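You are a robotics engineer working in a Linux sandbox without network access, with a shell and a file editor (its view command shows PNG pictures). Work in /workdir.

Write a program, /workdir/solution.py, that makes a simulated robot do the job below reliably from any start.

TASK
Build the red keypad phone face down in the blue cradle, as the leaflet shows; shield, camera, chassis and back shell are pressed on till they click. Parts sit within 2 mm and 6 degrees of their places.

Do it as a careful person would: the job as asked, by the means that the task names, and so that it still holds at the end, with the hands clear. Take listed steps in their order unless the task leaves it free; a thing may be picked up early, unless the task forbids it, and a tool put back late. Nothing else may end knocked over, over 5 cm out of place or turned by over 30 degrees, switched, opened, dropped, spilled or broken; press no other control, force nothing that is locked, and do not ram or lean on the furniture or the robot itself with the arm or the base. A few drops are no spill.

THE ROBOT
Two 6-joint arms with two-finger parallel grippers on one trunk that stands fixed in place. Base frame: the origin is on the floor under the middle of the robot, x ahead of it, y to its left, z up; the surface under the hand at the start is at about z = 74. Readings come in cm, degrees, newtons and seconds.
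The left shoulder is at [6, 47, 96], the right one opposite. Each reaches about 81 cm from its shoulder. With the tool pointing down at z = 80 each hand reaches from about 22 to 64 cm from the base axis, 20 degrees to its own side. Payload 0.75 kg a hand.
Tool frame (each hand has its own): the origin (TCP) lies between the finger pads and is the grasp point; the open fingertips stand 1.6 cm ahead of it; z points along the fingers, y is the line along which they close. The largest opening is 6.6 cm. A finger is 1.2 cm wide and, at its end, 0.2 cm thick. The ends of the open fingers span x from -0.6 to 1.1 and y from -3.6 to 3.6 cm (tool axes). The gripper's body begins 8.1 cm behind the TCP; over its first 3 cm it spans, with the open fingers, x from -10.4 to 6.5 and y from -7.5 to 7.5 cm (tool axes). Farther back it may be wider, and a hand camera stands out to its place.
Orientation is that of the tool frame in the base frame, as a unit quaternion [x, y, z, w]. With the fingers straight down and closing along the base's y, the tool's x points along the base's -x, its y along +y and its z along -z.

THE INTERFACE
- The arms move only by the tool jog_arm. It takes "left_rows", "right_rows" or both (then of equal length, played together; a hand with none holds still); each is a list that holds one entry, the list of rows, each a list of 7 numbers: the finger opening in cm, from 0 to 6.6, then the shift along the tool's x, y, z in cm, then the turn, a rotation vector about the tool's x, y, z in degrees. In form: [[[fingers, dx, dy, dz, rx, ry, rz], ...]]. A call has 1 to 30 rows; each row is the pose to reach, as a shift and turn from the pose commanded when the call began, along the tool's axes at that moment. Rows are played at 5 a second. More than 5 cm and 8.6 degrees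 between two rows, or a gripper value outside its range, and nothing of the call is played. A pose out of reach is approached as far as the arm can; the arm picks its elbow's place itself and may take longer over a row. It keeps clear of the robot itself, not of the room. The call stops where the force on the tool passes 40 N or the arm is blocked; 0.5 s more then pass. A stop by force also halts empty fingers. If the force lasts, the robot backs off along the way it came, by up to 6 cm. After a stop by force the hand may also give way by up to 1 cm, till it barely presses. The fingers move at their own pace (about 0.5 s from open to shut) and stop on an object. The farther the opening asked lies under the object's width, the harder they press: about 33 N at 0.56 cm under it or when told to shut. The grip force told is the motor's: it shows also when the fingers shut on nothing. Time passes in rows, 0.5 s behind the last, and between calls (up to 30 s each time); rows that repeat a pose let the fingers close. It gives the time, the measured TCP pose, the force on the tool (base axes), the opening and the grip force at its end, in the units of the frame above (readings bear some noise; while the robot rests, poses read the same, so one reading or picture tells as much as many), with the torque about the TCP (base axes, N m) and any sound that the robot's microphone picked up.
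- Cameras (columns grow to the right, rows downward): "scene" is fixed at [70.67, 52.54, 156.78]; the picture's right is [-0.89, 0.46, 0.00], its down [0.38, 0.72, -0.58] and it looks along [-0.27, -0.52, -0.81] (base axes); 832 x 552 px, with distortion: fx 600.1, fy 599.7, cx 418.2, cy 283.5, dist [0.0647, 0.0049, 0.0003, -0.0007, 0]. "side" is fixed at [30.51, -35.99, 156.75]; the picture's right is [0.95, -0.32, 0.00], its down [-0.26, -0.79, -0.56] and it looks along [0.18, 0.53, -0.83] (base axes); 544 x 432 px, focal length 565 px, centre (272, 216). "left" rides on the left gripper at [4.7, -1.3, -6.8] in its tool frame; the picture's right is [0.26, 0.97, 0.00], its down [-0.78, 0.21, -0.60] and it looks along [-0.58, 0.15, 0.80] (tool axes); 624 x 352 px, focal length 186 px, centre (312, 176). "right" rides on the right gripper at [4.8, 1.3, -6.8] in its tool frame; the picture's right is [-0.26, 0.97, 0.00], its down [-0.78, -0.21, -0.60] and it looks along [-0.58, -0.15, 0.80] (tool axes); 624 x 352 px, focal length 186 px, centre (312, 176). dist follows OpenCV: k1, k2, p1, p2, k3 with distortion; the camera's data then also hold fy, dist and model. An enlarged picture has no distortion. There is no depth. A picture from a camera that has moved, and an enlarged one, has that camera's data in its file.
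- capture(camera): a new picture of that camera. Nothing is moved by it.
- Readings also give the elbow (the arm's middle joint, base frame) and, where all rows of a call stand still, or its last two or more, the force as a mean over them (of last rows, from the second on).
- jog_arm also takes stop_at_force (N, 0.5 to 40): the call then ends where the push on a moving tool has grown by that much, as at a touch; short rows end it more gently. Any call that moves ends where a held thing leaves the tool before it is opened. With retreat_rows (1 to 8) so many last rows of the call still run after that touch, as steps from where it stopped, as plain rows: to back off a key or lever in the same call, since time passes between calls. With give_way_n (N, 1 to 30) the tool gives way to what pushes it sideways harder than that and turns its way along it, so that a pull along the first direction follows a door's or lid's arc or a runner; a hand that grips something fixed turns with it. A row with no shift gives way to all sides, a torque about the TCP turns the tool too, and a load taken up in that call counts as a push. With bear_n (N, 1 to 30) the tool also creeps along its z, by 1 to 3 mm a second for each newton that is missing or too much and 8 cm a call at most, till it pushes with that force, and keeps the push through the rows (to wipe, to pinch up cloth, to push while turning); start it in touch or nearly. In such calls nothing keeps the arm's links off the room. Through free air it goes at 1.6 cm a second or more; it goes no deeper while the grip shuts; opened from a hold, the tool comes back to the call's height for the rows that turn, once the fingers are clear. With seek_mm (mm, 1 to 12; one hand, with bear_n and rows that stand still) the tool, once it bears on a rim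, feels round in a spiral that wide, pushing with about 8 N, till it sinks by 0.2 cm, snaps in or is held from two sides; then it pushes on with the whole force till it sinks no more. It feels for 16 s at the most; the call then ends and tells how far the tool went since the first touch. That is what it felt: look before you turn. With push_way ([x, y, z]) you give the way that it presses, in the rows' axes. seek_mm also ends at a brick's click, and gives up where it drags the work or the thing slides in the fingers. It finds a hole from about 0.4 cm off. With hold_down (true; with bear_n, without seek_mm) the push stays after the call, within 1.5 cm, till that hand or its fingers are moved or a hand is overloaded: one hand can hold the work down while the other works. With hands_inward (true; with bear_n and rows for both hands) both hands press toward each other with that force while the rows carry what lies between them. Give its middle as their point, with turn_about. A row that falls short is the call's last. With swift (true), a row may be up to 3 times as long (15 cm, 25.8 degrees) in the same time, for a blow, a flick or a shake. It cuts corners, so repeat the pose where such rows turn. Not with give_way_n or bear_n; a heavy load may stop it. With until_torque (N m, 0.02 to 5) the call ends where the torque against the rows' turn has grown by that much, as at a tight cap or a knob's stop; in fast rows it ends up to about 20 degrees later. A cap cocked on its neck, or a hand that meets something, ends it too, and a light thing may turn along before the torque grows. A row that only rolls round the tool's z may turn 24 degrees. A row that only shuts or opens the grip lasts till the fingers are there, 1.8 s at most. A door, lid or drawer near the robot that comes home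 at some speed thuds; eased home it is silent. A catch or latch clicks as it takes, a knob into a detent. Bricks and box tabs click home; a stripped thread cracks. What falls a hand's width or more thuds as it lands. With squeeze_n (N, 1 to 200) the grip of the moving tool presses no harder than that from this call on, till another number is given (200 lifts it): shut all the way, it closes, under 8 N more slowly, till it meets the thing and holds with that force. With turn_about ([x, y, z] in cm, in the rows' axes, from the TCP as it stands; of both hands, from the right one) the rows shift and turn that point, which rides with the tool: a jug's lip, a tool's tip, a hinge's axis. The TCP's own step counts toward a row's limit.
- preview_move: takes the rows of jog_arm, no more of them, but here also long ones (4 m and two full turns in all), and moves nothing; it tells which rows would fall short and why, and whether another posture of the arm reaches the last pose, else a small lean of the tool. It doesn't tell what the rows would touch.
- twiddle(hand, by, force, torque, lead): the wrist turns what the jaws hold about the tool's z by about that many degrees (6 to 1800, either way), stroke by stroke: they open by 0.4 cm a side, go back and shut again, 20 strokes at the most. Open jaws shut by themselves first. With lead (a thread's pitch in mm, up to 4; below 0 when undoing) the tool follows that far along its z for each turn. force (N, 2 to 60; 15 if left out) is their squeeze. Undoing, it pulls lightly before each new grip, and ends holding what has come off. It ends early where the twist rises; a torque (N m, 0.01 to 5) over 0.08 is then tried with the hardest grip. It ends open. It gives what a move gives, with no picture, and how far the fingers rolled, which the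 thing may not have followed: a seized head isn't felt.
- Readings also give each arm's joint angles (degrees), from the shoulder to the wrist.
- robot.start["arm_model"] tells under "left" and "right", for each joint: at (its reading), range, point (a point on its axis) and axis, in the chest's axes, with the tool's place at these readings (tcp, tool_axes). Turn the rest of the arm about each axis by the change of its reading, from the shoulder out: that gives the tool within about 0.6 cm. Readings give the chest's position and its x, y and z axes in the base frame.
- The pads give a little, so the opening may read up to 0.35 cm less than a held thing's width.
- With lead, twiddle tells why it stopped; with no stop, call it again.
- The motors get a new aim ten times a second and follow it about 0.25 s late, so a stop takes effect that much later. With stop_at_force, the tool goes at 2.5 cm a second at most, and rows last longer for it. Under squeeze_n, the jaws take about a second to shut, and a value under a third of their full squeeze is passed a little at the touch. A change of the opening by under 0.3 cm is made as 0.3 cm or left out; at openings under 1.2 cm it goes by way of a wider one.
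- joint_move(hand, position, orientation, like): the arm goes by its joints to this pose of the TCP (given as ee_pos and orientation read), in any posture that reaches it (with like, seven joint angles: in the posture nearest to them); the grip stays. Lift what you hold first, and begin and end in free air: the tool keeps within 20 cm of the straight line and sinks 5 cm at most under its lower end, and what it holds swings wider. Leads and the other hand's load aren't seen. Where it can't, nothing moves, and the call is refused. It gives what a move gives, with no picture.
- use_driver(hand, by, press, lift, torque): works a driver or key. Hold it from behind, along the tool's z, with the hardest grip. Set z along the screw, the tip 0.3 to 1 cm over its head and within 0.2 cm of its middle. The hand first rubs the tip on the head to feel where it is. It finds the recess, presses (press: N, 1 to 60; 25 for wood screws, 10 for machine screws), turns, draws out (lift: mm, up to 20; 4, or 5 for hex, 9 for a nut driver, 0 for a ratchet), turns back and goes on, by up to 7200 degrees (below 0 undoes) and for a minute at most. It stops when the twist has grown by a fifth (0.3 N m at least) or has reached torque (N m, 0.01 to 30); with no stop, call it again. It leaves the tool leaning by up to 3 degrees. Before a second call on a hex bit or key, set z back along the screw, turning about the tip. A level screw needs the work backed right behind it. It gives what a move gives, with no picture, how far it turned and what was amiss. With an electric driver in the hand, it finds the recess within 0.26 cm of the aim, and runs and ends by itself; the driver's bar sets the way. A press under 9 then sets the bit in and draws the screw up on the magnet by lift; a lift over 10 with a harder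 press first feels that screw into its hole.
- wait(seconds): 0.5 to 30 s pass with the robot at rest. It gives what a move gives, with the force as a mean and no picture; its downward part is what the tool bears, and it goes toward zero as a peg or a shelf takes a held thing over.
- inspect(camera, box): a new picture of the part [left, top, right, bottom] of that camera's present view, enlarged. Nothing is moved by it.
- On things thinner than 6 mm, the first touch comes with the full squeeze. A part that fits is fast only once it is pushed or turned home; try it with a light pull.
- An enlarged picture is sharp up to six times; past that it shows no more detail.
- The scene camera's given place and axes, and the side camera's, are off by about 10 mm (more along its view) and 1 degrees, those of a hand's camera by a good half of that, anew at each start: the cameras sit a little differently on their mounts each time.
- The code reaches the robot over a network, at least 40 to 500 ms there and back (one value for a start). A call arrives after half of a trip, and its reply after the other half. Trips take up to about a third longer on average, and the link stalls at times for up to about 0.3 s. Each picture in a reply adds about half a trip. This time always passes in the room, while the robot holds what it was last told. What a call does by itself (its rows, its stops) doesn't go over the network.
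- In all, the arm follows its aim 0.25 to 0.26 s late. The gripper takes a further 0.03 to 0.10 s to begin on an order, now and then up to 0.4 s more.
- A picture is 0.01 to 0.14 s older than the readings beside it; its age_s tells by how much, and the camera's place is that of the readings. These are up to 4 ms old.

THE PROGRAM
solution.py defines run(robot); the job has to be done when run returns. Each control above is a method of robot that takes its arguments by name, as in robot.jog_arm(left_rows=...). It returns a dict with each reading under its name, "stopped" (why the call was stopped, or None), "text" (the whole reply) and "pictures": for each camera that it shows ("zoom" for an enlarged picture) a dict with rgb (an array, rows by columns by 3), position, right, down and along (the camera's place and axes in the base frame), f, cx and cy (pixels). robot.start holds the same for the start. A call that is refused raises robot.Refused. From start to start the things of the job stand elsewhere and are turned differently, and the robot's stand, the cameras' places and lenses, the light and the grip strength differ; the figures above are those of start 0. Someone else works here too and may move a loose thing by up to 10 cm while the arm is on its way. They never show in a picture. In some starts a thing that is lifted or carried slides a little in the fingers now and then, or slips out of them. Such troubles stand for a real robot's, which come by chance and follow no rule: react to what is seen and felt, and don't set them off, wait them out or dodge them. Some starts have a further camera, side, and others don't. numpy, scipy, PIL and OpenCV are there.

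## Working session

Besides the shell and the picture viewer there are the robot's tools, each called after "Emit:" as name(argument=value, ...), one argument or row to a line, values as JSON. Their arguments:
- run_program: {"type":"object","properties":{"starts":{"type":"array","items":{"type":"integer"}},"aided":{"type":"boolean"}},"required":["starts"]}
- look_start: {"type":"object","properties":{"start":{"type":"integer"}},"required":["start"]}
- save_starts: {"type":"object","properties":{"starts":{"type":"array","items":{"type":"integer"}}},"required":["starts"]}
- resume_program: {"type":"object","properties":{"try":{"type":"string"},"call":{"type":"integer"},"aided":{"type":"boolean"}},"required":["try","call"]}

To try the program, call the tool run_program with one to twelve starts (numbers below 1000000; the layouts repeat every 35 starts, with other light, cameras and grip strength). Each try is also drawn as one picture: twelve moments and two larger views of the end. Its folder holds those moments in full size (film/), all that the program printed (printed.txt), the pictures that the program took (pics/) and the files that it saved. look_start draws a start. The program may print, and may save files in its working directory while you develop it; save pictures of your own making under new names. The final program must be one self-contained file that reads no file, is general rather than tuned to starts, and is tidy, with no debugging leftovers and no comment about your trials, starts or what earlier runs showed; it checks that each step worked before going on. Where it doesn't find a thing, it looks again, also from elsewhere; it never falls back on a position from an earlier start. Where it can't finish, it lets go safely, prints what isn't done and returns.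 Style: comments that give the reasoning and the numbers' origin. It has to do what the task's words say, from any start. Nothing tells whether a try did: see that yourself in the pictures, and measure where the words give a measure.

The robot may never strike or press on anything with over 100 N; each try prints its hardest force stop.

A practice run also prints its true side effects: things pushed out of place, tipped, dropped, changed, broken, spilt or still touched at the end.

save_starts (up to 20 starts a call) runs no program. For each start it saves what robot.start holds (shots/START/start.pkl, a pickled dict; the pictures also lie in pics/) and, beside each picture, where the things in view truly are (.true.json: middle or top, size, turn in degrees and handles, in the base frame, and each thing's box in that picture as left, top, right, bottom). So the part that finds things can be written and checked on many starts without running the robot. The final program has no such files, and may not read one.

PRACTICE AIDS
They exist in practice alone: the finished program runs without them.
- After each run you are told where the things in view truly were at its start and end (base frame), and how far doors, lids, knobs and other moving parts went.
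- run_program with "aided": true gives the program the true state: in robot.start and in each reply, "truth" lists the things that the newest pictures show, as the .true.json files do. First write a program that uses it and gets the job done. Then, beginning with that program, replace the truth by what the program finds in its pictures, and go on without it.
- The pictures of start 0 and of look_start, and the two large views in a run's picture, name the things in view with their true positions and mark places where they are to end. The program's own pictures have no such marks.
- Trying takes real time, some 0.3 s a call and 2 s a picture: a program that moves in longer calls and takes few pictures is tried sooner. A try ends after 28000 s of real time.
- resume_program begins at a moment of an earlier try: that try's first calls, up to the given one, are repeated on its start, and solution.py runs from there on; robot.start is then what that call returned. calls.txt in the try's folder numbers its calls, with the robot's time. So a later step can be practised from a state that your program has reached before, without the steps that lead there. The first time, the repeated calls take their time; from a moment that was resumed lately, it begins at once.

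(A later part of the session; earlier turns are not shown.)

```bash
cd /workdir && cat src/a_geometry.py src/d_arm.py
```

```text
import cv2
import numpy as np
from scipy.spatial.transform import Rotation

# ---------------------------------------------------------------- geometry
# Lengths are in cm and angles in degrees. Poses are 4 x 4 matrices; most helpers also take stacks of them.

UP = np.array([0.0, 0.0, 1.0])
DICE = np.random.default_rng(0)


class Trouble(Exception):
    """A step can't be done; the text says why."""


def pose(axes=np.eye(3), place=(0, 0, 0)):
    T = np.zeros(np.broadcast_shapes(np.shape(axes)[:-2], np.shape(place)[:-1]) + (4, 4))
    T[..., :3, :3], T[..., :3, 3], T[..., 3, 3] = axes, place, 1
    return T


def vector(x, y, z):
    return np.stack(np.broadcast_arrays(x, y, z), -1).astype(float)


def shift(x, y, z):
    return pose(place=vector(x, y, z))


def spin(axis, degrees):
    """A turn about the x, y or z axis (0, 1, 2)."""
    T = pose(place=np.zeros(np.shape(degrees) + (3,)))
    i, j = (axis + 1) % 3, (axis + 2) % 3
    T[..., i, i] = T[..., j, j] = np.cos(np.radians(degrees))
    T[..., j, i] = np.sin(np.radians(degrees))
    T[..., i, j] = -T[..., j, i]
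    return T


def inverse(T):
    back = np.swapaxes(T[..., :3, :3], -1, -2)
    return pose(back, -np.einsum("...ij,...j->...i", back, T[..., :3, 3]))


def carry(T, points):
    """One point, or all of a list of points, taken through each pose."""
    points = np.asarray(points, float)
    moved = points @ np.swapaxes(T[..., :3, :3], -1, -2)
    return moved + (T[..., :3, 3] if points.ndim == 1 else T[..., None, :3, 3])


def turn(vectors):
    """The rotation matrices of rotation vectors."""
    vectors = np.asarray(vectors, float)
    return Rotation.from_rotvec(vectors.reshape(-1, 3), degrees=True).as_matrix().reshape(vectors.shape + (3,))


def turn_vector(R):
    return Rotation.from_matrix(R.reshape(-1, 3, 3)).as_rotvec(degrees=True).reshape(R.shape[:-1])


def nudged(T, step, about=None):
    """T shifted by step[:3] and turned by step[3:] about a point (its origin if none), in outer axes."""
    step = np.asarray(step, float)
    about = T[..., :3, 3] if about is None else about
    R = turn(step[..., 3:])
    return pose(R @ T[..., :3, :3], about + np.einsum("...ij,...j->...i", R, T[..., :3, 3] - about) + step[..., :3])


def difference(T, base):
    """The step that nudges base into T."""
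    turning = turn_vector(T[..., :3, :3] @ np.swapaxes(base[..., :3, :3], -1, -2))
    return np.concatenate([T[..., :3, 3] - base[..., :3, 3], turning], -1)


def spread(*deviations):
    """The covariance of independent errors."""
    return np.diag(np.square(np.hstack(deviations).astype(float)))


def lattice(*axes):
    """All combinations of the values, one to a row."""
    return np.stack(np.meshgrid(*axes, indexing="ij"), -1).reshape(-1, len(axes))


def climb(score, middle, covariance, rounds=6, draws=300):
    """Find a high point of score by drawing candidates and narrowing down on the best tenth each round."""
    for _ in range(rounds):
        trials = DICE.multivariate_normal(middle, covariance, draws, method="eigh")
        trials[0] = middle
        values = score(trials)
        best = np.argsort(-values)[:draws // 10]
        middle = trials[best[:draws // 30]].mean(0)
        covariance = 0.1 * covariance + np.cov(trials[best].T)
    return trials[best[0]], values[best[0]]


def length(v):
    return np.linalg.norm(v, axis=-1)


def unit(v):
    v = np.asarray(v, float)
    return v / np.maximum(length(v), 1e-12)[..., None]


def angle(a, b):
    return np.degrees(np.arccos(np.clip(np.sum(unit(a) * unit(b), -1), -1, 1)))


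def heading(T):
    return np.degrees(np.arctan2(T[..., 1, 0] - T[..., 0, 1], T[..., 0, 0] + T[..., 1, 1]))


def tilt(T):
    return angle(T[..., :3, 2], UP)


def wrapped(degrees, period=360):
    return (degrees + period / 2) % period - period / 2


class Solid:
    """A convex body between two polygons with matching corners (anticlockwise seen from above)."""

    def __init__(self, low, high, paint, flat=False, trust=1.0):
        low, high = np.asarray(low, float), np.asarray(high, float)
        n = len(low)
        self.paint, self.flat, self.trust = paint, flat, trust
        self.corners = np.vstack([low, high])
        self.middle = self.corners.mean(0)
        self.radius = length(self.corners - self.middle).max()
        ring = np.arange(n)
        after, before = (ring + 1) % n, (ring - 1) % n
        sides = unit(np.cross(high[after] - low, high - low[after]))
        ends = [unit(np.cross(p - p.mean(0), p[after] - p.mean(0)).sum(0)) for p in (low, high)]
        self.normals = np.vstack([sides, *ends])
        spots = np.vstack([(low + high[after]) / 2, low.mean(0), high.mean(0)])
        self.normals *= np.sign(np.sum(self.normals * (spots - self.middle), 1))[:, None]
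        self.offsets = (self.corners @ self.normals.T).max(0)
        # An edge is two corners and its two faces; a flat marking has only its upper outline.
        self.edges = np.c_[ring + n, after + n, ring, np.full(n, n + 1)]
        if not flat:
            self.edges = np.vstack([self.edges, np.c_[ring, after, ring, np.full(n, n)],
                                    np.c_[ring, ring + n, ring, before]])

    def pierce(self, origin, rays):
        """For rays from one point: how far each goes till it enters (inf if it misses), and through which face."""
        rate = rays @ self.normals.T
        with np.errstate(divide="ignore", invalid="ignore"):
            reach = (self.offsets - self.normals @ origin) / rate
        entries = np.where(rate < 0, reach, -np.inf)
        face = entries.argmax(1)
        entry = entries[np.arange(len(rays)), face]
        leave = np.where(rate >= 0, reach, np.inf).min(1)
        return np.where((entry < leave) & (entry > 0), entry, np.inf), face

    def clearance(self, points):
        """How far the points lie outside (negative inside); somewhat too little near corners."""
        return (points @ self.normals.T - self.offsets).max(-1)


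def oblong(x, y, long, wide, corner=0.0):
    """The outline of a rectangle with its middle at x, y and, if wanted, round corners."""
    outline = []
    for k, (sx, sy) in enumerate(((1, 1), (-1, 1), (-1, -1), (1, -1))):
        for a in np.radians(90 * k + (np.linspace(0, 90, 6) if corner else np.zeros(1))):
            outline.append([x + sx * (long / 2 - corner) + corner * np.cos(a),
                            y + sy * (wide / 2 - corner) + corner * np.sin(a)])
    return np.array(outline)


def circle(x, y, across):
    a = np.arange(20) * np.pi / 10
    # Corners 0.8 % beyond the circle put the polygon's sides on it on average.
    return np.c_[x + across * 0.504 * np.cos(a), y + across * 0.504 * np.sin(a)]


def prism(outline, bottom, top, paint, upper=None, **more):
    upper = outline if upper is None else upper
    return Solid(np.c_[outline, np.full(len(outline), bottom)], np.c_[upper, np.full(len(upper), top)], paint, **more)


def marking(outline, height, paint, **more):
    return prism(outline, height, height + 0.003, paint, flat=True, **more)


class Thing:
    """Solids that move together; pose is in the frame of the scene, which is the cradle's."""

    def __init__(self, name, solids, at=None):
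        self.name, self.solids = name, solids
        self.pose = np.eye(4) if at is None else at
        self.corners = np.vstack([s.corners for s in solids])
        self.low, self.high = self.corners.min(0), self.corners.max(0)
        self.middle, self.size = (self.low + self.high) / 2, self.high - self.low
        self.middles = np.array([s.middle for s in solids])
        self.radii = np.array([s.radius for s in solids])
        self.ends = np.vstack([s.corners[s.edges[:, :2]] for s in solids])
        self.edge_normals = np.vstack([s.normals[s.edges[:, 2:]] for s in solids])
        self.edge_solid = np.concatenate([np.full(len(s.edges), k) for k, s in enumerate(solids)])
        # Facets of a round wall meet at 18 degrees: such edges show only as the outline.
        self.smooth = np.sum(self.edge_normals[:, 0] * self.edge_normals[:, 1], 1) > 0.9

    def centre(self):
        return carry(self.pose, self.middle)
from a_geometry import *
from c_vision import *

# --------------------------------------------------------------------- arm

MOVING = [0, 1, 3, 4, 5, 6]  # the third of the seven joints is locked
# Friction: a joint stands still while its command minus its angle lies in a band, and creeps toward the band's
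# middle meanwhile. Middle and half width in degrees, creep time in seconds; from logs of small moves in free air.
BAND_MIDDLE = np.array([0.0, -1.38, -0.3, -0.05, -0.03, 0.0])
BAND_HALF = np.array([0.19, 1.13, 0.5, 0.13, 0.28, 0.22])
CREEP_TIME = np.array([9.0, 36.0, 8.0, 40.0, 11.0, 15.0])
OPEN = 6.6
TIP = np.array([0.3, 0.0, 1.6])  # between the fingertips, in the tool's frame


class Linkage:
    """Kinematics of one arm in the base frame: waist, shoulder, elbow and a three-axis wrist."""

    def __init__(self, start, hand):
        model = start["arm_model"][hand]
        points = np.array(model["point"])
        self.shoulder = points[1] + start["chest position"]
        upper = points[3] - points[1]
        self.upper, self.fore, self.hand = length(upper), length(points[5] - points[3]), length(model["tcp"] - points[5])
        # The upper arm is cranked: it leans forward by this much at a reading of zero.
        forward = np.cross(model["axis"][1], UP)
        self.crank = np.degrees(np.arctan2(upper @ forward, upper[2])) - model["at"][1]
        mirror = np.sign(model["axis"][0][2])
        self.signs = np.array([mirror, 1, 1, mirror, 1, mirror])
        self.limits = np.array(model["range"])[MOVING]

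    def forward(self, joints):
        a = np.moveaxis(joints * self.signs, -1, 0)
        return (pose(place=self.shoulder) @ spin(2, a[0]) @ spin(1, a[1] + self.crank) @ shift(0, 0, self.upper)
                @ spin(1, a[2] - self.crank) @ shift(0, 0, self.fore)
                @ spin(2, a[3]) @ spin(1, a[4]) @ shift(0, 0, self.hand) @ spin(2, a[5]))

    def backward(self, T):
        """Joint angles with the elbow up and the wrist bent down; a pose out of reach gives a straight arm."""
        wrist = T[..., :3, 3] - self.hand * T[..., :3, 2] - self.shoulder
        waist = np.degrees(np.arctan2(wrist[..., 1], wrist[..., 0]))
        bend = np.arccos(np.clip((length(wrist) ** 2 - self.upper ** 2 - self.fore ** 2) / (2 * self.upper * self.fore), -1, 1))
        lean = angle(wrist, UP) - np.degrees(np.arctan2(self.fore * np.sin(bend), self.upper + self.fore * np.cos(bend)))
        bend = np.degrees(bend)
        M = inverse(spin(2, waist) @ spin(1, lean + bend)) @ T
        wrist_angles = np.degrees([np.arctan2(M[..., 1, 2], M[..., 0, 2]), np.arccos(np.clip(M[..., 2, 2], -1, 1)),
                                   np.arctan2(M[..., 2, 1], -M[..., 2, 0])])
        return np.stack([waist, lean - self.crank, bend + self.crank, *wrist_angles], -1) * self.signs

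    def room(self, joints):
        """Degrees left before a joint's limit, a nearly straight elbow or a nearly straight wrist."""
        to_limit = np.minimum(joints - self.limits[:, 0], self.limits[:, 1] - joints).min(-1)
        return np.minimum(to_limit, np.minimum((joints[..., 2] - self.crank - 18) / 2, joints[..., 4] - 15))


class Arm:
    """One arm: where its tool truly is in the scene, learnt from its camera, and how to bring it somewhere."""

    # Errors to be learnt: the scene's pose in the base frame, joint zeros, sag of the joints under their load,
    # and a fixed error of the tool's frame. Their usual sizes come from fits to many views.
    DOUBT = np.r_[10, 10, 1, 0.7, 0.7, 8, np.full(6, 3.0), np.full(3, 0.7), np.full(3, 0.1), np.full(3, 0.4)]
    UNEXPLAINED = np.r_[np.full(3, 0.03), np.full(3, 0.08)]

    def __init__(self, robot, hand):
        self.robot, self.hand, self.linkage = robot, hand, Linkage(robot.start, hand)
        self.side = np.sign(self.linkage.shoulder[1])
        self.take(robot.start)
        self.command, self.opening = self.linkage.forward(self.joints), OPEN
        self.read_mount = inverse(self.command) @ Picture(robot.start["pictures"][hand]).read_pose
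        self.mount = self.read_mount
        self.band = BAND_MIDDLE.copy()
        self.base, self.errors, self.error_spread = np.eye(4), np.zeros(len(self.DOUBT)), spread(self.DOUBT)
        self.fixes, self.leftover = [], np.zeros(6)
        self.fingers = [Thing("finger", finger(side)) for side in SIDES]
        self.held = None

    # ---- where the tool is

    def take(self, reply):
        self.reply = reply
        read = pose(Rotation.from_quat(reply[self.hand + "_orientation"]).as_matrix(), reply[self.hand + "_ee_pos"])
        self.joints, self.gap = self.linkage.backward(read), reply[self.hand + "_finger_gap"]

    def _sagged(self, joints, errors):
        """True joint angles: the zeros are off, and shoulder, elbow and wrist yield with their level lever."""
        linkage, true = self.linkage, joints + errors[..., 6:12]
        upper = np.sin(np.radians(joints[..., 1] + linkage.crank))
        fore = np.sin(np.radians(joints[..., 1] + joints[..., 2]))
        hand = np.sin(np.radians(joints[..., 1] + joints[..., 2] + joints[..., 4] * np.cos(np.radians(joints[..., 3]))))
        true[..., [1, 2, 4]] += errors[..., 12:15] * vector(upper + fore + 0.3 * hand, fore + 0.3 * hand, hand)
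        return true

    def _ends(self, errors):
        return inverse(nudged(self.base, errors[..., :6])), nudged(np.eye(4), errors[..., 15:])

    def _model(self, joints, errors):
        before, after = self._ends(errors)
        return before @ self.linkage.forward(self._sagged(joints, errors)) @ after

    def _sensitivity(self, joints):
        """The modelled tool poses and their derivatives by the errors."""
        tools = self._model(joints[..., None, :], self.errors + 1e-3 * np.eye(len(self.errors) + 1, len(self.errors), -1))
        return tools[..., 0, :, :], np.swapaxes(difference(tools[..., 1:, :, :], tools[..., :1, :, :]), -1, -2) / 1e-3

    def _nearness(self, joints):
        """What the model left unexplained at the last fix still holds close to that posture."""
        return np.exp(-length(joints - self.fixes[-1][0]) / 25) if self.fixes else np.zeros(np.shape(joints)[:-1])

    def tool_at(self, joints):
        return nudged(self._model(joints, self.errors), self._nearness(joints)[..., None] * self.leftover)

    def joints_for(self, tools):
        before, after = self._ends(self.errors)
        true = self.linkage.backward(inverse(before) @ tools @ inverse(after))
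        true = self.linkage.backward(
            inverse(before) @ nudged(tools, -self._nearness(true - self.errors[6:12])[..., None] * self.leftover) @ inverse(after))
        joints = true
        for _ in range(3):
            joints = joints + true - self._sagged(joints, self.errors)
        return joints

    def room(self, tools):
        """Degrees that the joints have to spare at these tool poses; negative where they are out of reach."""
        joints = self.joints_for(tools)
        true_bend = self._sagged(joints, self.errors)[..., 2] - self.linkage.crank
        return np.minimum(self.linkage.room(joints), (true_bend - 18) / 2)

    @property
    def tool(self):
        return self.tool_at(self.joints)

    def tool_spread(self):
        slopes = self._sensitivity(self.joints)[1]
        return slopes @ self.error_spread @ slopes.T + spread(self.UNEXPLAINED * (2.5 - self._nearness(self.joints)))

    def learn(self, tool):
        """Note where the tool was seen to be, and fit the errors to all such fixes."""
        # Fixes from nearly the same posture share their error, so the newest stands for them all.
        self.fixes = [fix for fix in self.fixes if length(fix[0] - self.joints) > 6] + [(self.joints, tool)]
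        joints, seen = map(np.array, zip(*self.fixes))
        for _ in range(3):
            tools, slopes = self._sensitivity(joints)
            misses = difference(seen, tools) / self.UNEXPLAINED
            weights = 1 / np.sqrt(1 + np.mean(misses ** 2, 1) / 100)[:, None]
            rows = (slopes * (weights / self.UNEXPLAINED)[..., None]).reshape(-1, len(self.errors))
            self.error_spread = np.linalg.inv(rows.T @ rows + spread(1 / self.DOUBT))
            self.errors = self.errors + self.error_spread @ (rows.T @ (misses * weights).ravel() - self.errors / self.DOUBT ** 2)
        self.leftover = difference(tool, self._model(self.joints, self.errors))

    # ---- pictures

    def picture(self, point=None, across=None):
        """A new picture: the whole view, or an enlargement that is so many cm high at a point of the tool's frame."""
        if point is None:
            shot = self.robot.capture(camera=self.hand)["pictures"][self.hand]
        else:
            whole = Picture(self.robot.start["pictures"][self.hand])
            seen = carry(inverse(self.mount), point)
            half = whole.size / 2 * np.clip(across * whole.f / seen[2] / whole.size[1], 1 / 6, 1)
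            middle = np.clip(whole.pixels(seen), half, whole.size - half)
            box = np.rint(np.r_[middle - half, middle + half]).astype(int).tolist()
            shot = self.robot.inspect(camera=self.hand, box=box)["pictures"]["zoom"]
        picture = Picture(shot)
        picture.joints = self.joints = self.linkage.backward(picture.read_pose @ inverse(self.read_mount))
        return picture

    def riders(self, tool):
        """The fingers and what they hold, posed for this pose of the tool."""
        for thing, side in zip(self.fingers, SIDES):
            thing.pose = tool @ shift(0, side * self.gap / 2, 0)
        if self.held:
            self.held.pose = tool @ self.held.grip
        return self.fingers + [self.held] * bool(self.held)

    # ---- moving

    def jog(self, commands, **options):
        """Play poses of the base frame as rows. False if the call was stopped."""
        for first in range(0, len(commands), 30):
            batch = commands[first:first + 30]
            rows = difference(inverse(self.command) @ batch, np.eye(4))
            rows = np.c_[np.full(len(rows), self.opening), rows].tolist()
            self.take(self.robot.jog_arm(**{self.hand + "_rows": [rows]}, **options))
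            # After a stop the robot commands the pose that it has got to.
            self.command = self.linkage.forward(self.joints) if self.reply["stopped"] else batch[-1]
            if self.reply["stopped"]:
                return False
        return True

    def jump(self, tool):
        """A move by the joints, high in free air, to a pose of the base frame."""
        self.take(self.robot.joint_move(
            hand=self.hand, position=tool[:3, 3].tolist(), orientation=Rotation.from_matrix(tool[:3, :3]).as_quat().tolist(),
            like=np.insert(self.linkage.backward(tool), 2, 0).tolist()))
        self.command, self.band = tool, BAND_MIDDLE.copy()

    def grip(self, opening, rows=1, **options):
        self.opening = float(np.clip(opening, 0, OPEN))
        return self.jog(np.array([self.command] * rows), **options)

    def _note_bands(self, before):
        """A joint that has just moved stands at an edge of its band, which tells where the band now lies."""
        lag, moved = self.linkage.backward(self.command) - self.joints, self.joints - before
        sliding = np.abs(moved) > 0.15
        # In the half second before the reading, the joint has crept a little way into the band.
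        self.band += 0.6 * sliding * (lag - np.sign(moved) * BAND_HALF * np.exp(-0.5 / CREEP_TIME) - self.band)
        self.band = np.clip(self.band, lag - BAND_HALF, lag + BAND_HALF)

    def follow(self, path, pace=2.5, **options):
        """Go through joint angles, at pace cm a row. Each command leads by the band, so all joints set off together."""
        path = np.vstack([self.joints, path])
        steps = np.abs(difference(self.linkage.forward(path[1:]), self.linkage.forward(path[:-1])))
        cost = np.r_[0, np.cumsum(np.maximum(length(steps[:, :3]) / pace, length(steps[:, 3:]) / 6) + 1e-6)]
        # The first rows take up the bands, and the last ones slow down.
        marks = np.r_[0, 0, np.arange(0.4, cost[-1] - 0.5), max(cost[-1] - 0.25, cost[-1] * 0.7), cost[-1]]
        rows = np.array([np.interp(marks, cost, joint) for joint in path.T]).T
        ways = np.diff(rows[1:], axis=0)
        leads = np.clip(ways[np.clip(np.arange(len(rows)) - 2, 0, None)] / 0.03, -1, 1)
        commands = rows + self.band + leads * BAND_HALF
        commands[0] = (commands[1] + self.linkage.backward(self.command)) / 2
        poses = [self.command]
        for goal in self.linkage.forward(commands):
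            step = difference(goal, poses[-1])
            pieces = int(max(length(step[:3]) / 4.5, length(step[3:]) / 8)) + 1
            poses += list(nudged(poses[-1], np.outer(np.arange(1, pieces + 1) / pieces, step)))
        done = self.jog(np.array(poses[1:]), **options)
        if done:
            self._note_bands(rows[max(len(rows) - 3, 0)])
        return done

    def straight(self, tool, pace=0.8, **options):
        """A straight move of the tool to a pose of the scene."""
        start = self.tool
        return self.follow(self.joints_for(nudged(start, np.outer(np.linspace(0.1, 1, 10), difference(tool, start)))), pace, **options)

    def edge(self, point, goal, touching=False):
        """A fine move that brings a point of the tool's frame to a goal. The command is only shifted, since the robot
        plays turns with an error of about 0.3 degrees; the shift allows for the joints that will stick."""
        before, commanded = self.joints, self.linkage.backward(self.command)
        probes = 0.01 * np.eye(6)
        tools = self.tool_at(np.vstack([before, before + probes]))
        here = carry(tools, point)
        point_slopes, turn_slopes = (here[1:] - here[0]) / 0.01, difference(tools[1:], tools[0])[:, 3:] / 0.01
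        command_slopes = (self.linkage.backward(nudged(self.command, probes[:3])) - commanded) / 0.01
        # The bands are known only roughly: prefer a shift that does well for several guesses of them.
        middles = self.band + BAND_HALF * 0.15 * np.vstack([np.eye(6), -np.eye(6)])[:, None]

        def merit(shifts):
            free = commanded + shifts @ command_slopes - middles - before
            moved = free - np.clip(free, -BAND_HALF, BAND_HALF) * np.exp(-0.8 / CREEP_TIME)
            miss = (here[0] + moved @ point_slopes - goal) * [1, 1, 0.6]
            return -np.mean(length(miss) ** 2 + (0.04 * length(moved @ turn_slopes)) ** 2, 0) - (0.01 * length(shifts)) ** 2

        way = self.base[:3, :3] @ (goal - here[0])
        step = max((climb(merit, way, spread([size] * 3), 9) for size in (0.1, 0.3, 1.0)), key=lambda found: found[1])[0]
        pieces = int(length(step) / 0.25) + 1
        done = self.jog(nudged(self.command, np.outer(np.arange(1, pieces + 1) / pieces, np.r_[step, 0, 0, 0])))
        if done and not touching:
            self._note_bands(before)
        return done
```

```bash
cd /workdir && cat src/h_job.py
```

```text
from g_plan import *

# ------------------------------------------------------------------ the job

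HOVER = 3.0  # height from which a part or its place is first looked at closely
SQUEEZE = 14  # N; the parts weigh a few grams, and the pads sink in under a hard grip


class Builder:
    def __init__(self, robot):
        self.robot, self.scene = robot, Scene()
        self.arms = [Arm(robot, hand) for hand in ("left", "right")]
        self.active = None
        self.fitted, self.clicked = set(), set()

    # ---- getting about

    @staticmethod
    def parking(arm):
        """A pose of the base frame, high and near the shoulder, that leaves the bench to the other arm."""
        return pose(place=arm.linkage.shoulder + [19, -5 * arm.side, 6]) @ DOWN

    def travel(self, arm, joints):
        """Go by the joints, lifted just enough to clear everything, so that a part that slips has a short fall."""
        if self.active not in (None, arm):
            self.park()
        self.active = arm
        path = np.linspace(arm.joints, joints, 25)
        tools = arm.tool_at(path)
        points = [BODY_POINTS, finger_points(arm.gap, arm.opening)[::4]]
        if arm.held:
            points.append(carry(arm.held.grip, arm.held.feet[::3]))
        lift = Relief(self.scene.things(), 1.2).depth(tools, np.vstack(points)) + 2
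        # Rise and sink at 45 degrees at most between neighbouring points.
        lift = np.clip(np.max(lift - length(tools[:, None, :3, 3] - tools[:, :3, 3]), 1), 0, 25)
        up, down = above(tools[0], np.linspace(0, lift[0], 4)), above(tools[-1], np.linspace(lift[-1], 0, 4))
        path = arm.joints_for(np.vstack([up[1:], above(tools, lift), down[1:]]))
        return arm.follow(np.clip(path, *(arm.linkage.limits + [1, -1]).T), 1.8 if arm.held else 2.5)

    def park(self):
        arm, self.active = self.active, None
        self.travel(arm, arm.linkage.backward(self.parking(arm)))
        self.active = None

    def find_bench(self, arm):
        """Calibrate an arm's camera, and find the bench from high above with it."""
        arm.base = shift(48, 4, 74)  # the middle of the stretch of table that both arms reach
        for attempt, (x, y, way) in enumerate(((33, 12, 0), (36, 18, -15), (30, 6, 15))):
            arm.jump(shift(x, y * arm.side, 103) @ leaning(180 + way * arm.side, -36))
            self.active = arm
            if arm.mount is arm.read_mount and calibrate_mount(arm) < 0.7:
                arm.mount = arm.read_mount
            elif self.scene.look(arm):
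                return
        raise Trouble(f"the {arm.hand} camera does not find the cradle")

    # ---- finding parts

    def view(self, point, distance=17, whim=0.0):
        """Look at a point of the scene with whichever arm suits; gives the arm and its whole view."""
        planner = Planner(self.scene, None)
        ready = [arm for arm in self.arms if arm.fixes]
        offers = [(*planner.viewpoint(arm, point, distance, whim), arm) for arm in ready]
        cost, tool, arm = min(offers, key=lambda offer: offer[0] + 2 * (offer[2] is not self.active))
        if not np.isfinite(cost):
            return arm, None
        arm.opening = OPEN
        self.travel(arm, arm.joints_for(tool))
        return arm, self.scene.look(arm)

    def hunt(self, part):
        """Find a part: first where it was last, then all over the bench, and once more from other sides."""
        last = part.centre() * [1, 1, 0] + MAT * UP
        stations = lattice([-15, -5, 6], np.arange(-24, 25, 12), [MAT])
        stations = stations[np.argsort(length(stations - last))]
        for number, point in enumerate([last, last, *stations, *stations]):
            arm, pictures = self.view(point, 17 if number != 1 else 14, 3 * (number == 1 or number > 16))
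            if pictures and self.scene.find(arm, part, pictures[0]):
                return
        raise Trouble(f"the {part.name} is nowhere to be seen")

    def survey(self):
        """Find every part. Large ones come first, so that they aren't mistaken for small ones of their colour."""
        for arm in self.arms:
            arm.jump(self.parking(arm))
        for arm in self.arms[::-1]:
            if self.active:
                self.park()
            self.find_bench(arm)
            own = [part for part in self.scene.parts if part.pose[1, 3] * arm.side > 0]
            for part in sorted(own, key=lambda part: -part.size[0] * part.size[1]):
                self.hunt(part)

    # ---- handling

    def sees(self, part):
        return self.scene.shares.get(part, 1) > 0.5

    def check(self, arm, part, across=None):
        """A close look at a part; if it isn't quite where it should be, search around there. False if it has gone."""
        pictures = self.scene.look(arm, part.centre(), across or 2.2 + 0.6 * part.size[1])
        if pictures and self.scene.shares.get(part, 0) < 0.75:
            self.scene.refind(arm, part, pictures)
        return bool(pictures) and self.sees(part)

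    def sink(self, arm, tool, heights, within=0.04, touching=False):
        """Go down over a pose by fine moves. At the last height, go on till the fingertips are within so many cm."""
        for height in heights:
            if not arm.edge(TIP, carry(tool, TIP) + height * UP, touching and height <= 0):
                return False
        for _ in range(3):
            miss = carry(tool, TIP) + heights[-1] * UP - carry(arm.tool, TIP)
            if touching or length(miss[:2]) < within and abs(miss[2]) < 1.5 * within + 0.3 * heights[-1]:
                break
            arm.edge(TIP, carry(tool, TIP) + heights[-1] * UP)
        return True

    def line_up(self, arm, tool, within):
        """Come down to 1.3 cm over a pose, again if need be, till the tool is turned as wanted within so many degrees."""
        for attempt in range(4):
            if attempt:
                arm.straight(above(tool, 2.5))
            arm.straight(above(tool, 1.3))
            if length(difference(tool, arm.tool)[3:]) < within:
                return

    def pick(self, arm, part, grasp):
        """Take a part and lift it. False if it was not where the grasp was planned for, or isn't held."""
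        planned, width = part.pose, float(grip_width(part, grasp))
        arm.opening = OPEN
        self.travel(arm, arm.joints_for(above(part.pose @ grasp, HOVER)))
        for stage in range(2):
            if not self.check(arm, part):
                part.known = False
                return False
            if length(carry(part.pose, part.body.corners) - carry(planned, part.body.corners)).max() > 0.25 + 0.02 * width:
                return False
            if stage == 0:
                planner, tool = Planner(self.scene, part), part.pose @ grasp
                spare = next((s for s in (1.1, 0.8, 0.55) if planner.overlap(planner.roomy, tool[None], [width], s) < 0), SPARE)
                arm.opening = min(width + spare, OPEN)
                self.line_up(arm, tool, 1.0)
        tool = part.pose @ grasp
        if self.sink(arm, tool, (0.6, 0.2, 0), 0.05):
            arm.grip(0, squeeze_n=SQUEEZE)
        grip = inverse(arm.tool) @ part.pose
        if not width - 0.45 < arm.gap < width + 0.2:
            self.let_go(arm, part)
            return False
        # The fingers centre the part between them and square it to their faces.
        across = grip[:3, :3] @ grasp[:3, 1]
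        squared = nudged(grip, np.r_[0, -carry(grip, part.body.middle)[1], 0, np.degrees(np.cross(across, [0, 1, 0]))], TIP)
        arm.held, part.grip, part.spread = part, squared, self.scene.LOOSE / 4
        arm.straight(above(arm.tool, 1.5))
        return self.holds(arm)

    def holds(self, arm, across=None):
        """Look at the held part, which updates its pose in the fingers. If it has gone, the hand is noted as empty."""
        part = arm.held
        arm.riders(arm.tool)
        if arm.gap > 0.25:
            self.check(arm, part, across)
            return True
        arm.held, part.grip, part.known = None, None, False
        return False

    def let_go(self, arm, part, opening=None):
        """Open a little and draw the hand up."""
        arm.riders(arm.tool)
        arm.grip(opening or arm.gap + 0.6, 2)
        arm.held, part.grip, part.spread = None, None, self.scene.LOOSE
        arm.straight(above(arm.tool, 2.0), 0.5)

    def put(self, arm, part, place, precise):
        """Lower the held part to a pose and let it go; place gives the pose, which follows the latest look.
        False if the part has slipped so that the move must be planned anew."""
        planned = part.grip
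        self.travel(arm, arm.joints_for(above(place() @ inverse(part.grip), HOVER)))
        for stage in range(3 if precise else 2):
            if not self.holds(arm, 3 + 0.6 * part.size[1]):
                return False
            slip = difference(part.grip, planned)
            if length(slip[:3]) > 0.3 or length(slip[3:]) > 6:
                return False
            planner, tool = Planner(self.scene, part), place() @ inverse(part.grip)
            tool = above(tool, np.clip(planner.overlap(planner.tight, tool[None], [arm.gap])[0], 0, 0.3))
            if stage == 0:
                self.line_up(arm, tool, 0.6 if precise and part.size[0] > 4 else 1.2)
            elif stage == 1 and precise:
                self.sink(arm, tool, (0.9, 0.65), 0.1)
        # What is left of the tool's turn can't be mended now, so aim the part's middle rather than the fingertips.
        tool = pose(arm.tool[:3, :3], carry(tool @ part.grip, part.middle) - arm.tool[:3, :3] @ carry(part.grip, part.middle))
        self.sink(arm, tool, (0.45, 0.28) if precise else (0.6, 0.25), 0.035 if precise else 0.2)
        self.sink(arm, tool, (0.1, -0.02), touching=True)
        width = grip_width(part, inverse(part.grip))
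        spare = next((s for s in (0.8, 0.55) if planner.overlap(planner.tight, tool[None], [width], s) < 0.02), SPARE)
        self.let_go(arm, part, max(width + spare, arm.gap + SPARE))
        arm.grip(min(width + 2.5, OPEN), 2)
        part.known = self.check(arm, part)
        return True

    def deliver(self, arm, part, bearable):
        """Put the held part in its place or, if this hold won't do for that, where it can be taken afresh."""
        for _ in range(5):
            planner, grasp = Planner(self.scene, part), inverse(part.grip)
            costs, offers = planner.seating(arm, grasp[None], 0.3)
            if costs[0] < bearable:
                done = self.put(arm, part, lambda: part.goal() @ offers[0], True)
            else:
                cost, _, _, spot = planner.detour(self.arms, [(arm, grasp[None], np.zeros(1))])
                if not np.isfinite(cost):
                    break
                done = self.put(arm, part, lambda: spot, False)
            if done or not arm.held:
                return
        raise Trouble(f"the {part.name} can't be put down as it is held")

    # ---- fitting

    def seated(self, part):
        """Whether a part lies in its place; one that clicks may still stand high before it is pressed."""
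        off = difference(part.pose, part.twin(part.goal(), part.pose))
        # A part that has caught on a pocket's wall is tilted by the wall's height, 1.3 mm or more, over its own length.
        slant = 1 + np.degrees((0.3 if part.clicks else 0.09) / part.size[:2].max())
        return bool(part.known and length(off[:2]) < 0.15 and abs(off[2]) < 0.3 and abs(off[5]) < 5.5 and length(off[3:5]) < slant)

    def press(self, part):
        point = carry(part.pose, [0, 0, part.high[2]])
        arm, tool, edge = Planner(self.scene, part).push(self.arms, point)
        arm.opening = OPEN
        self.travel(arm, arm.joints_for(above(tool, HOVER)))
        self.check(arm, part)
        arm.opening = 0
        tool = pose(place=carry(part.pose, [0, 0, part.high[2]]) - point) @ tool
        self.line_up(arm, tool, 2)
        self.sink(arm, tool, (0.6, 0.2), 0.07)
        self.sink(arm, tool, (0,), touching=True)
        for force in (10, 18, 26):
            arm.grip(0, 10, bear_n=force, push_way=(-arm.tool[2, :3]).tolist())
            print('PRESS', part.name, force, carry(arm.tool, edge) - point, arm.reply["text"])
            if "click" in arm.reply["text"]:
                self.clicked.add(part)
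                break
        arm.command = arm.linkage.forward(arm.joints)
        arm.straight(above(arm.tool, 3))
        arm.grip(OPEN, 2)
        part.spread = self.scene.LOOSE
        self.check(arm, part)

    def fit(self, part):
        """Bring one part into its place, by as many holds as it takes."""
        shunned = []
        for attempt in range(12):
            if not part.known:
                self.hunt(part)
            if self.seated(part):
                if part.clicks:
                    self.press(part)
                self.fitted.add(part)
                return
            bearable = 9 + 4 * attempt
            arm, grasp = Planner(self.scene, part).first_hold(self.arms, shunned, bearable)
            tool = part.pose @ grasp
            if self.pick(arm, part, grasp):
                self.deliver(arm, part, bearable + 3)
            else:
                shunned.append(tool)
        raise Trouble(f"the {part.name} does not go into its place")

    def build(self):
        self.survey()
        for part in self.scene.parts:
            self.fit(part)


def run(robot):
    builder = Builder(robot)
    try:
        builder.build()
    except Trouble as trouble:
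        print("Not done:", trouble)
    if builder.active:
        builder.park()
```

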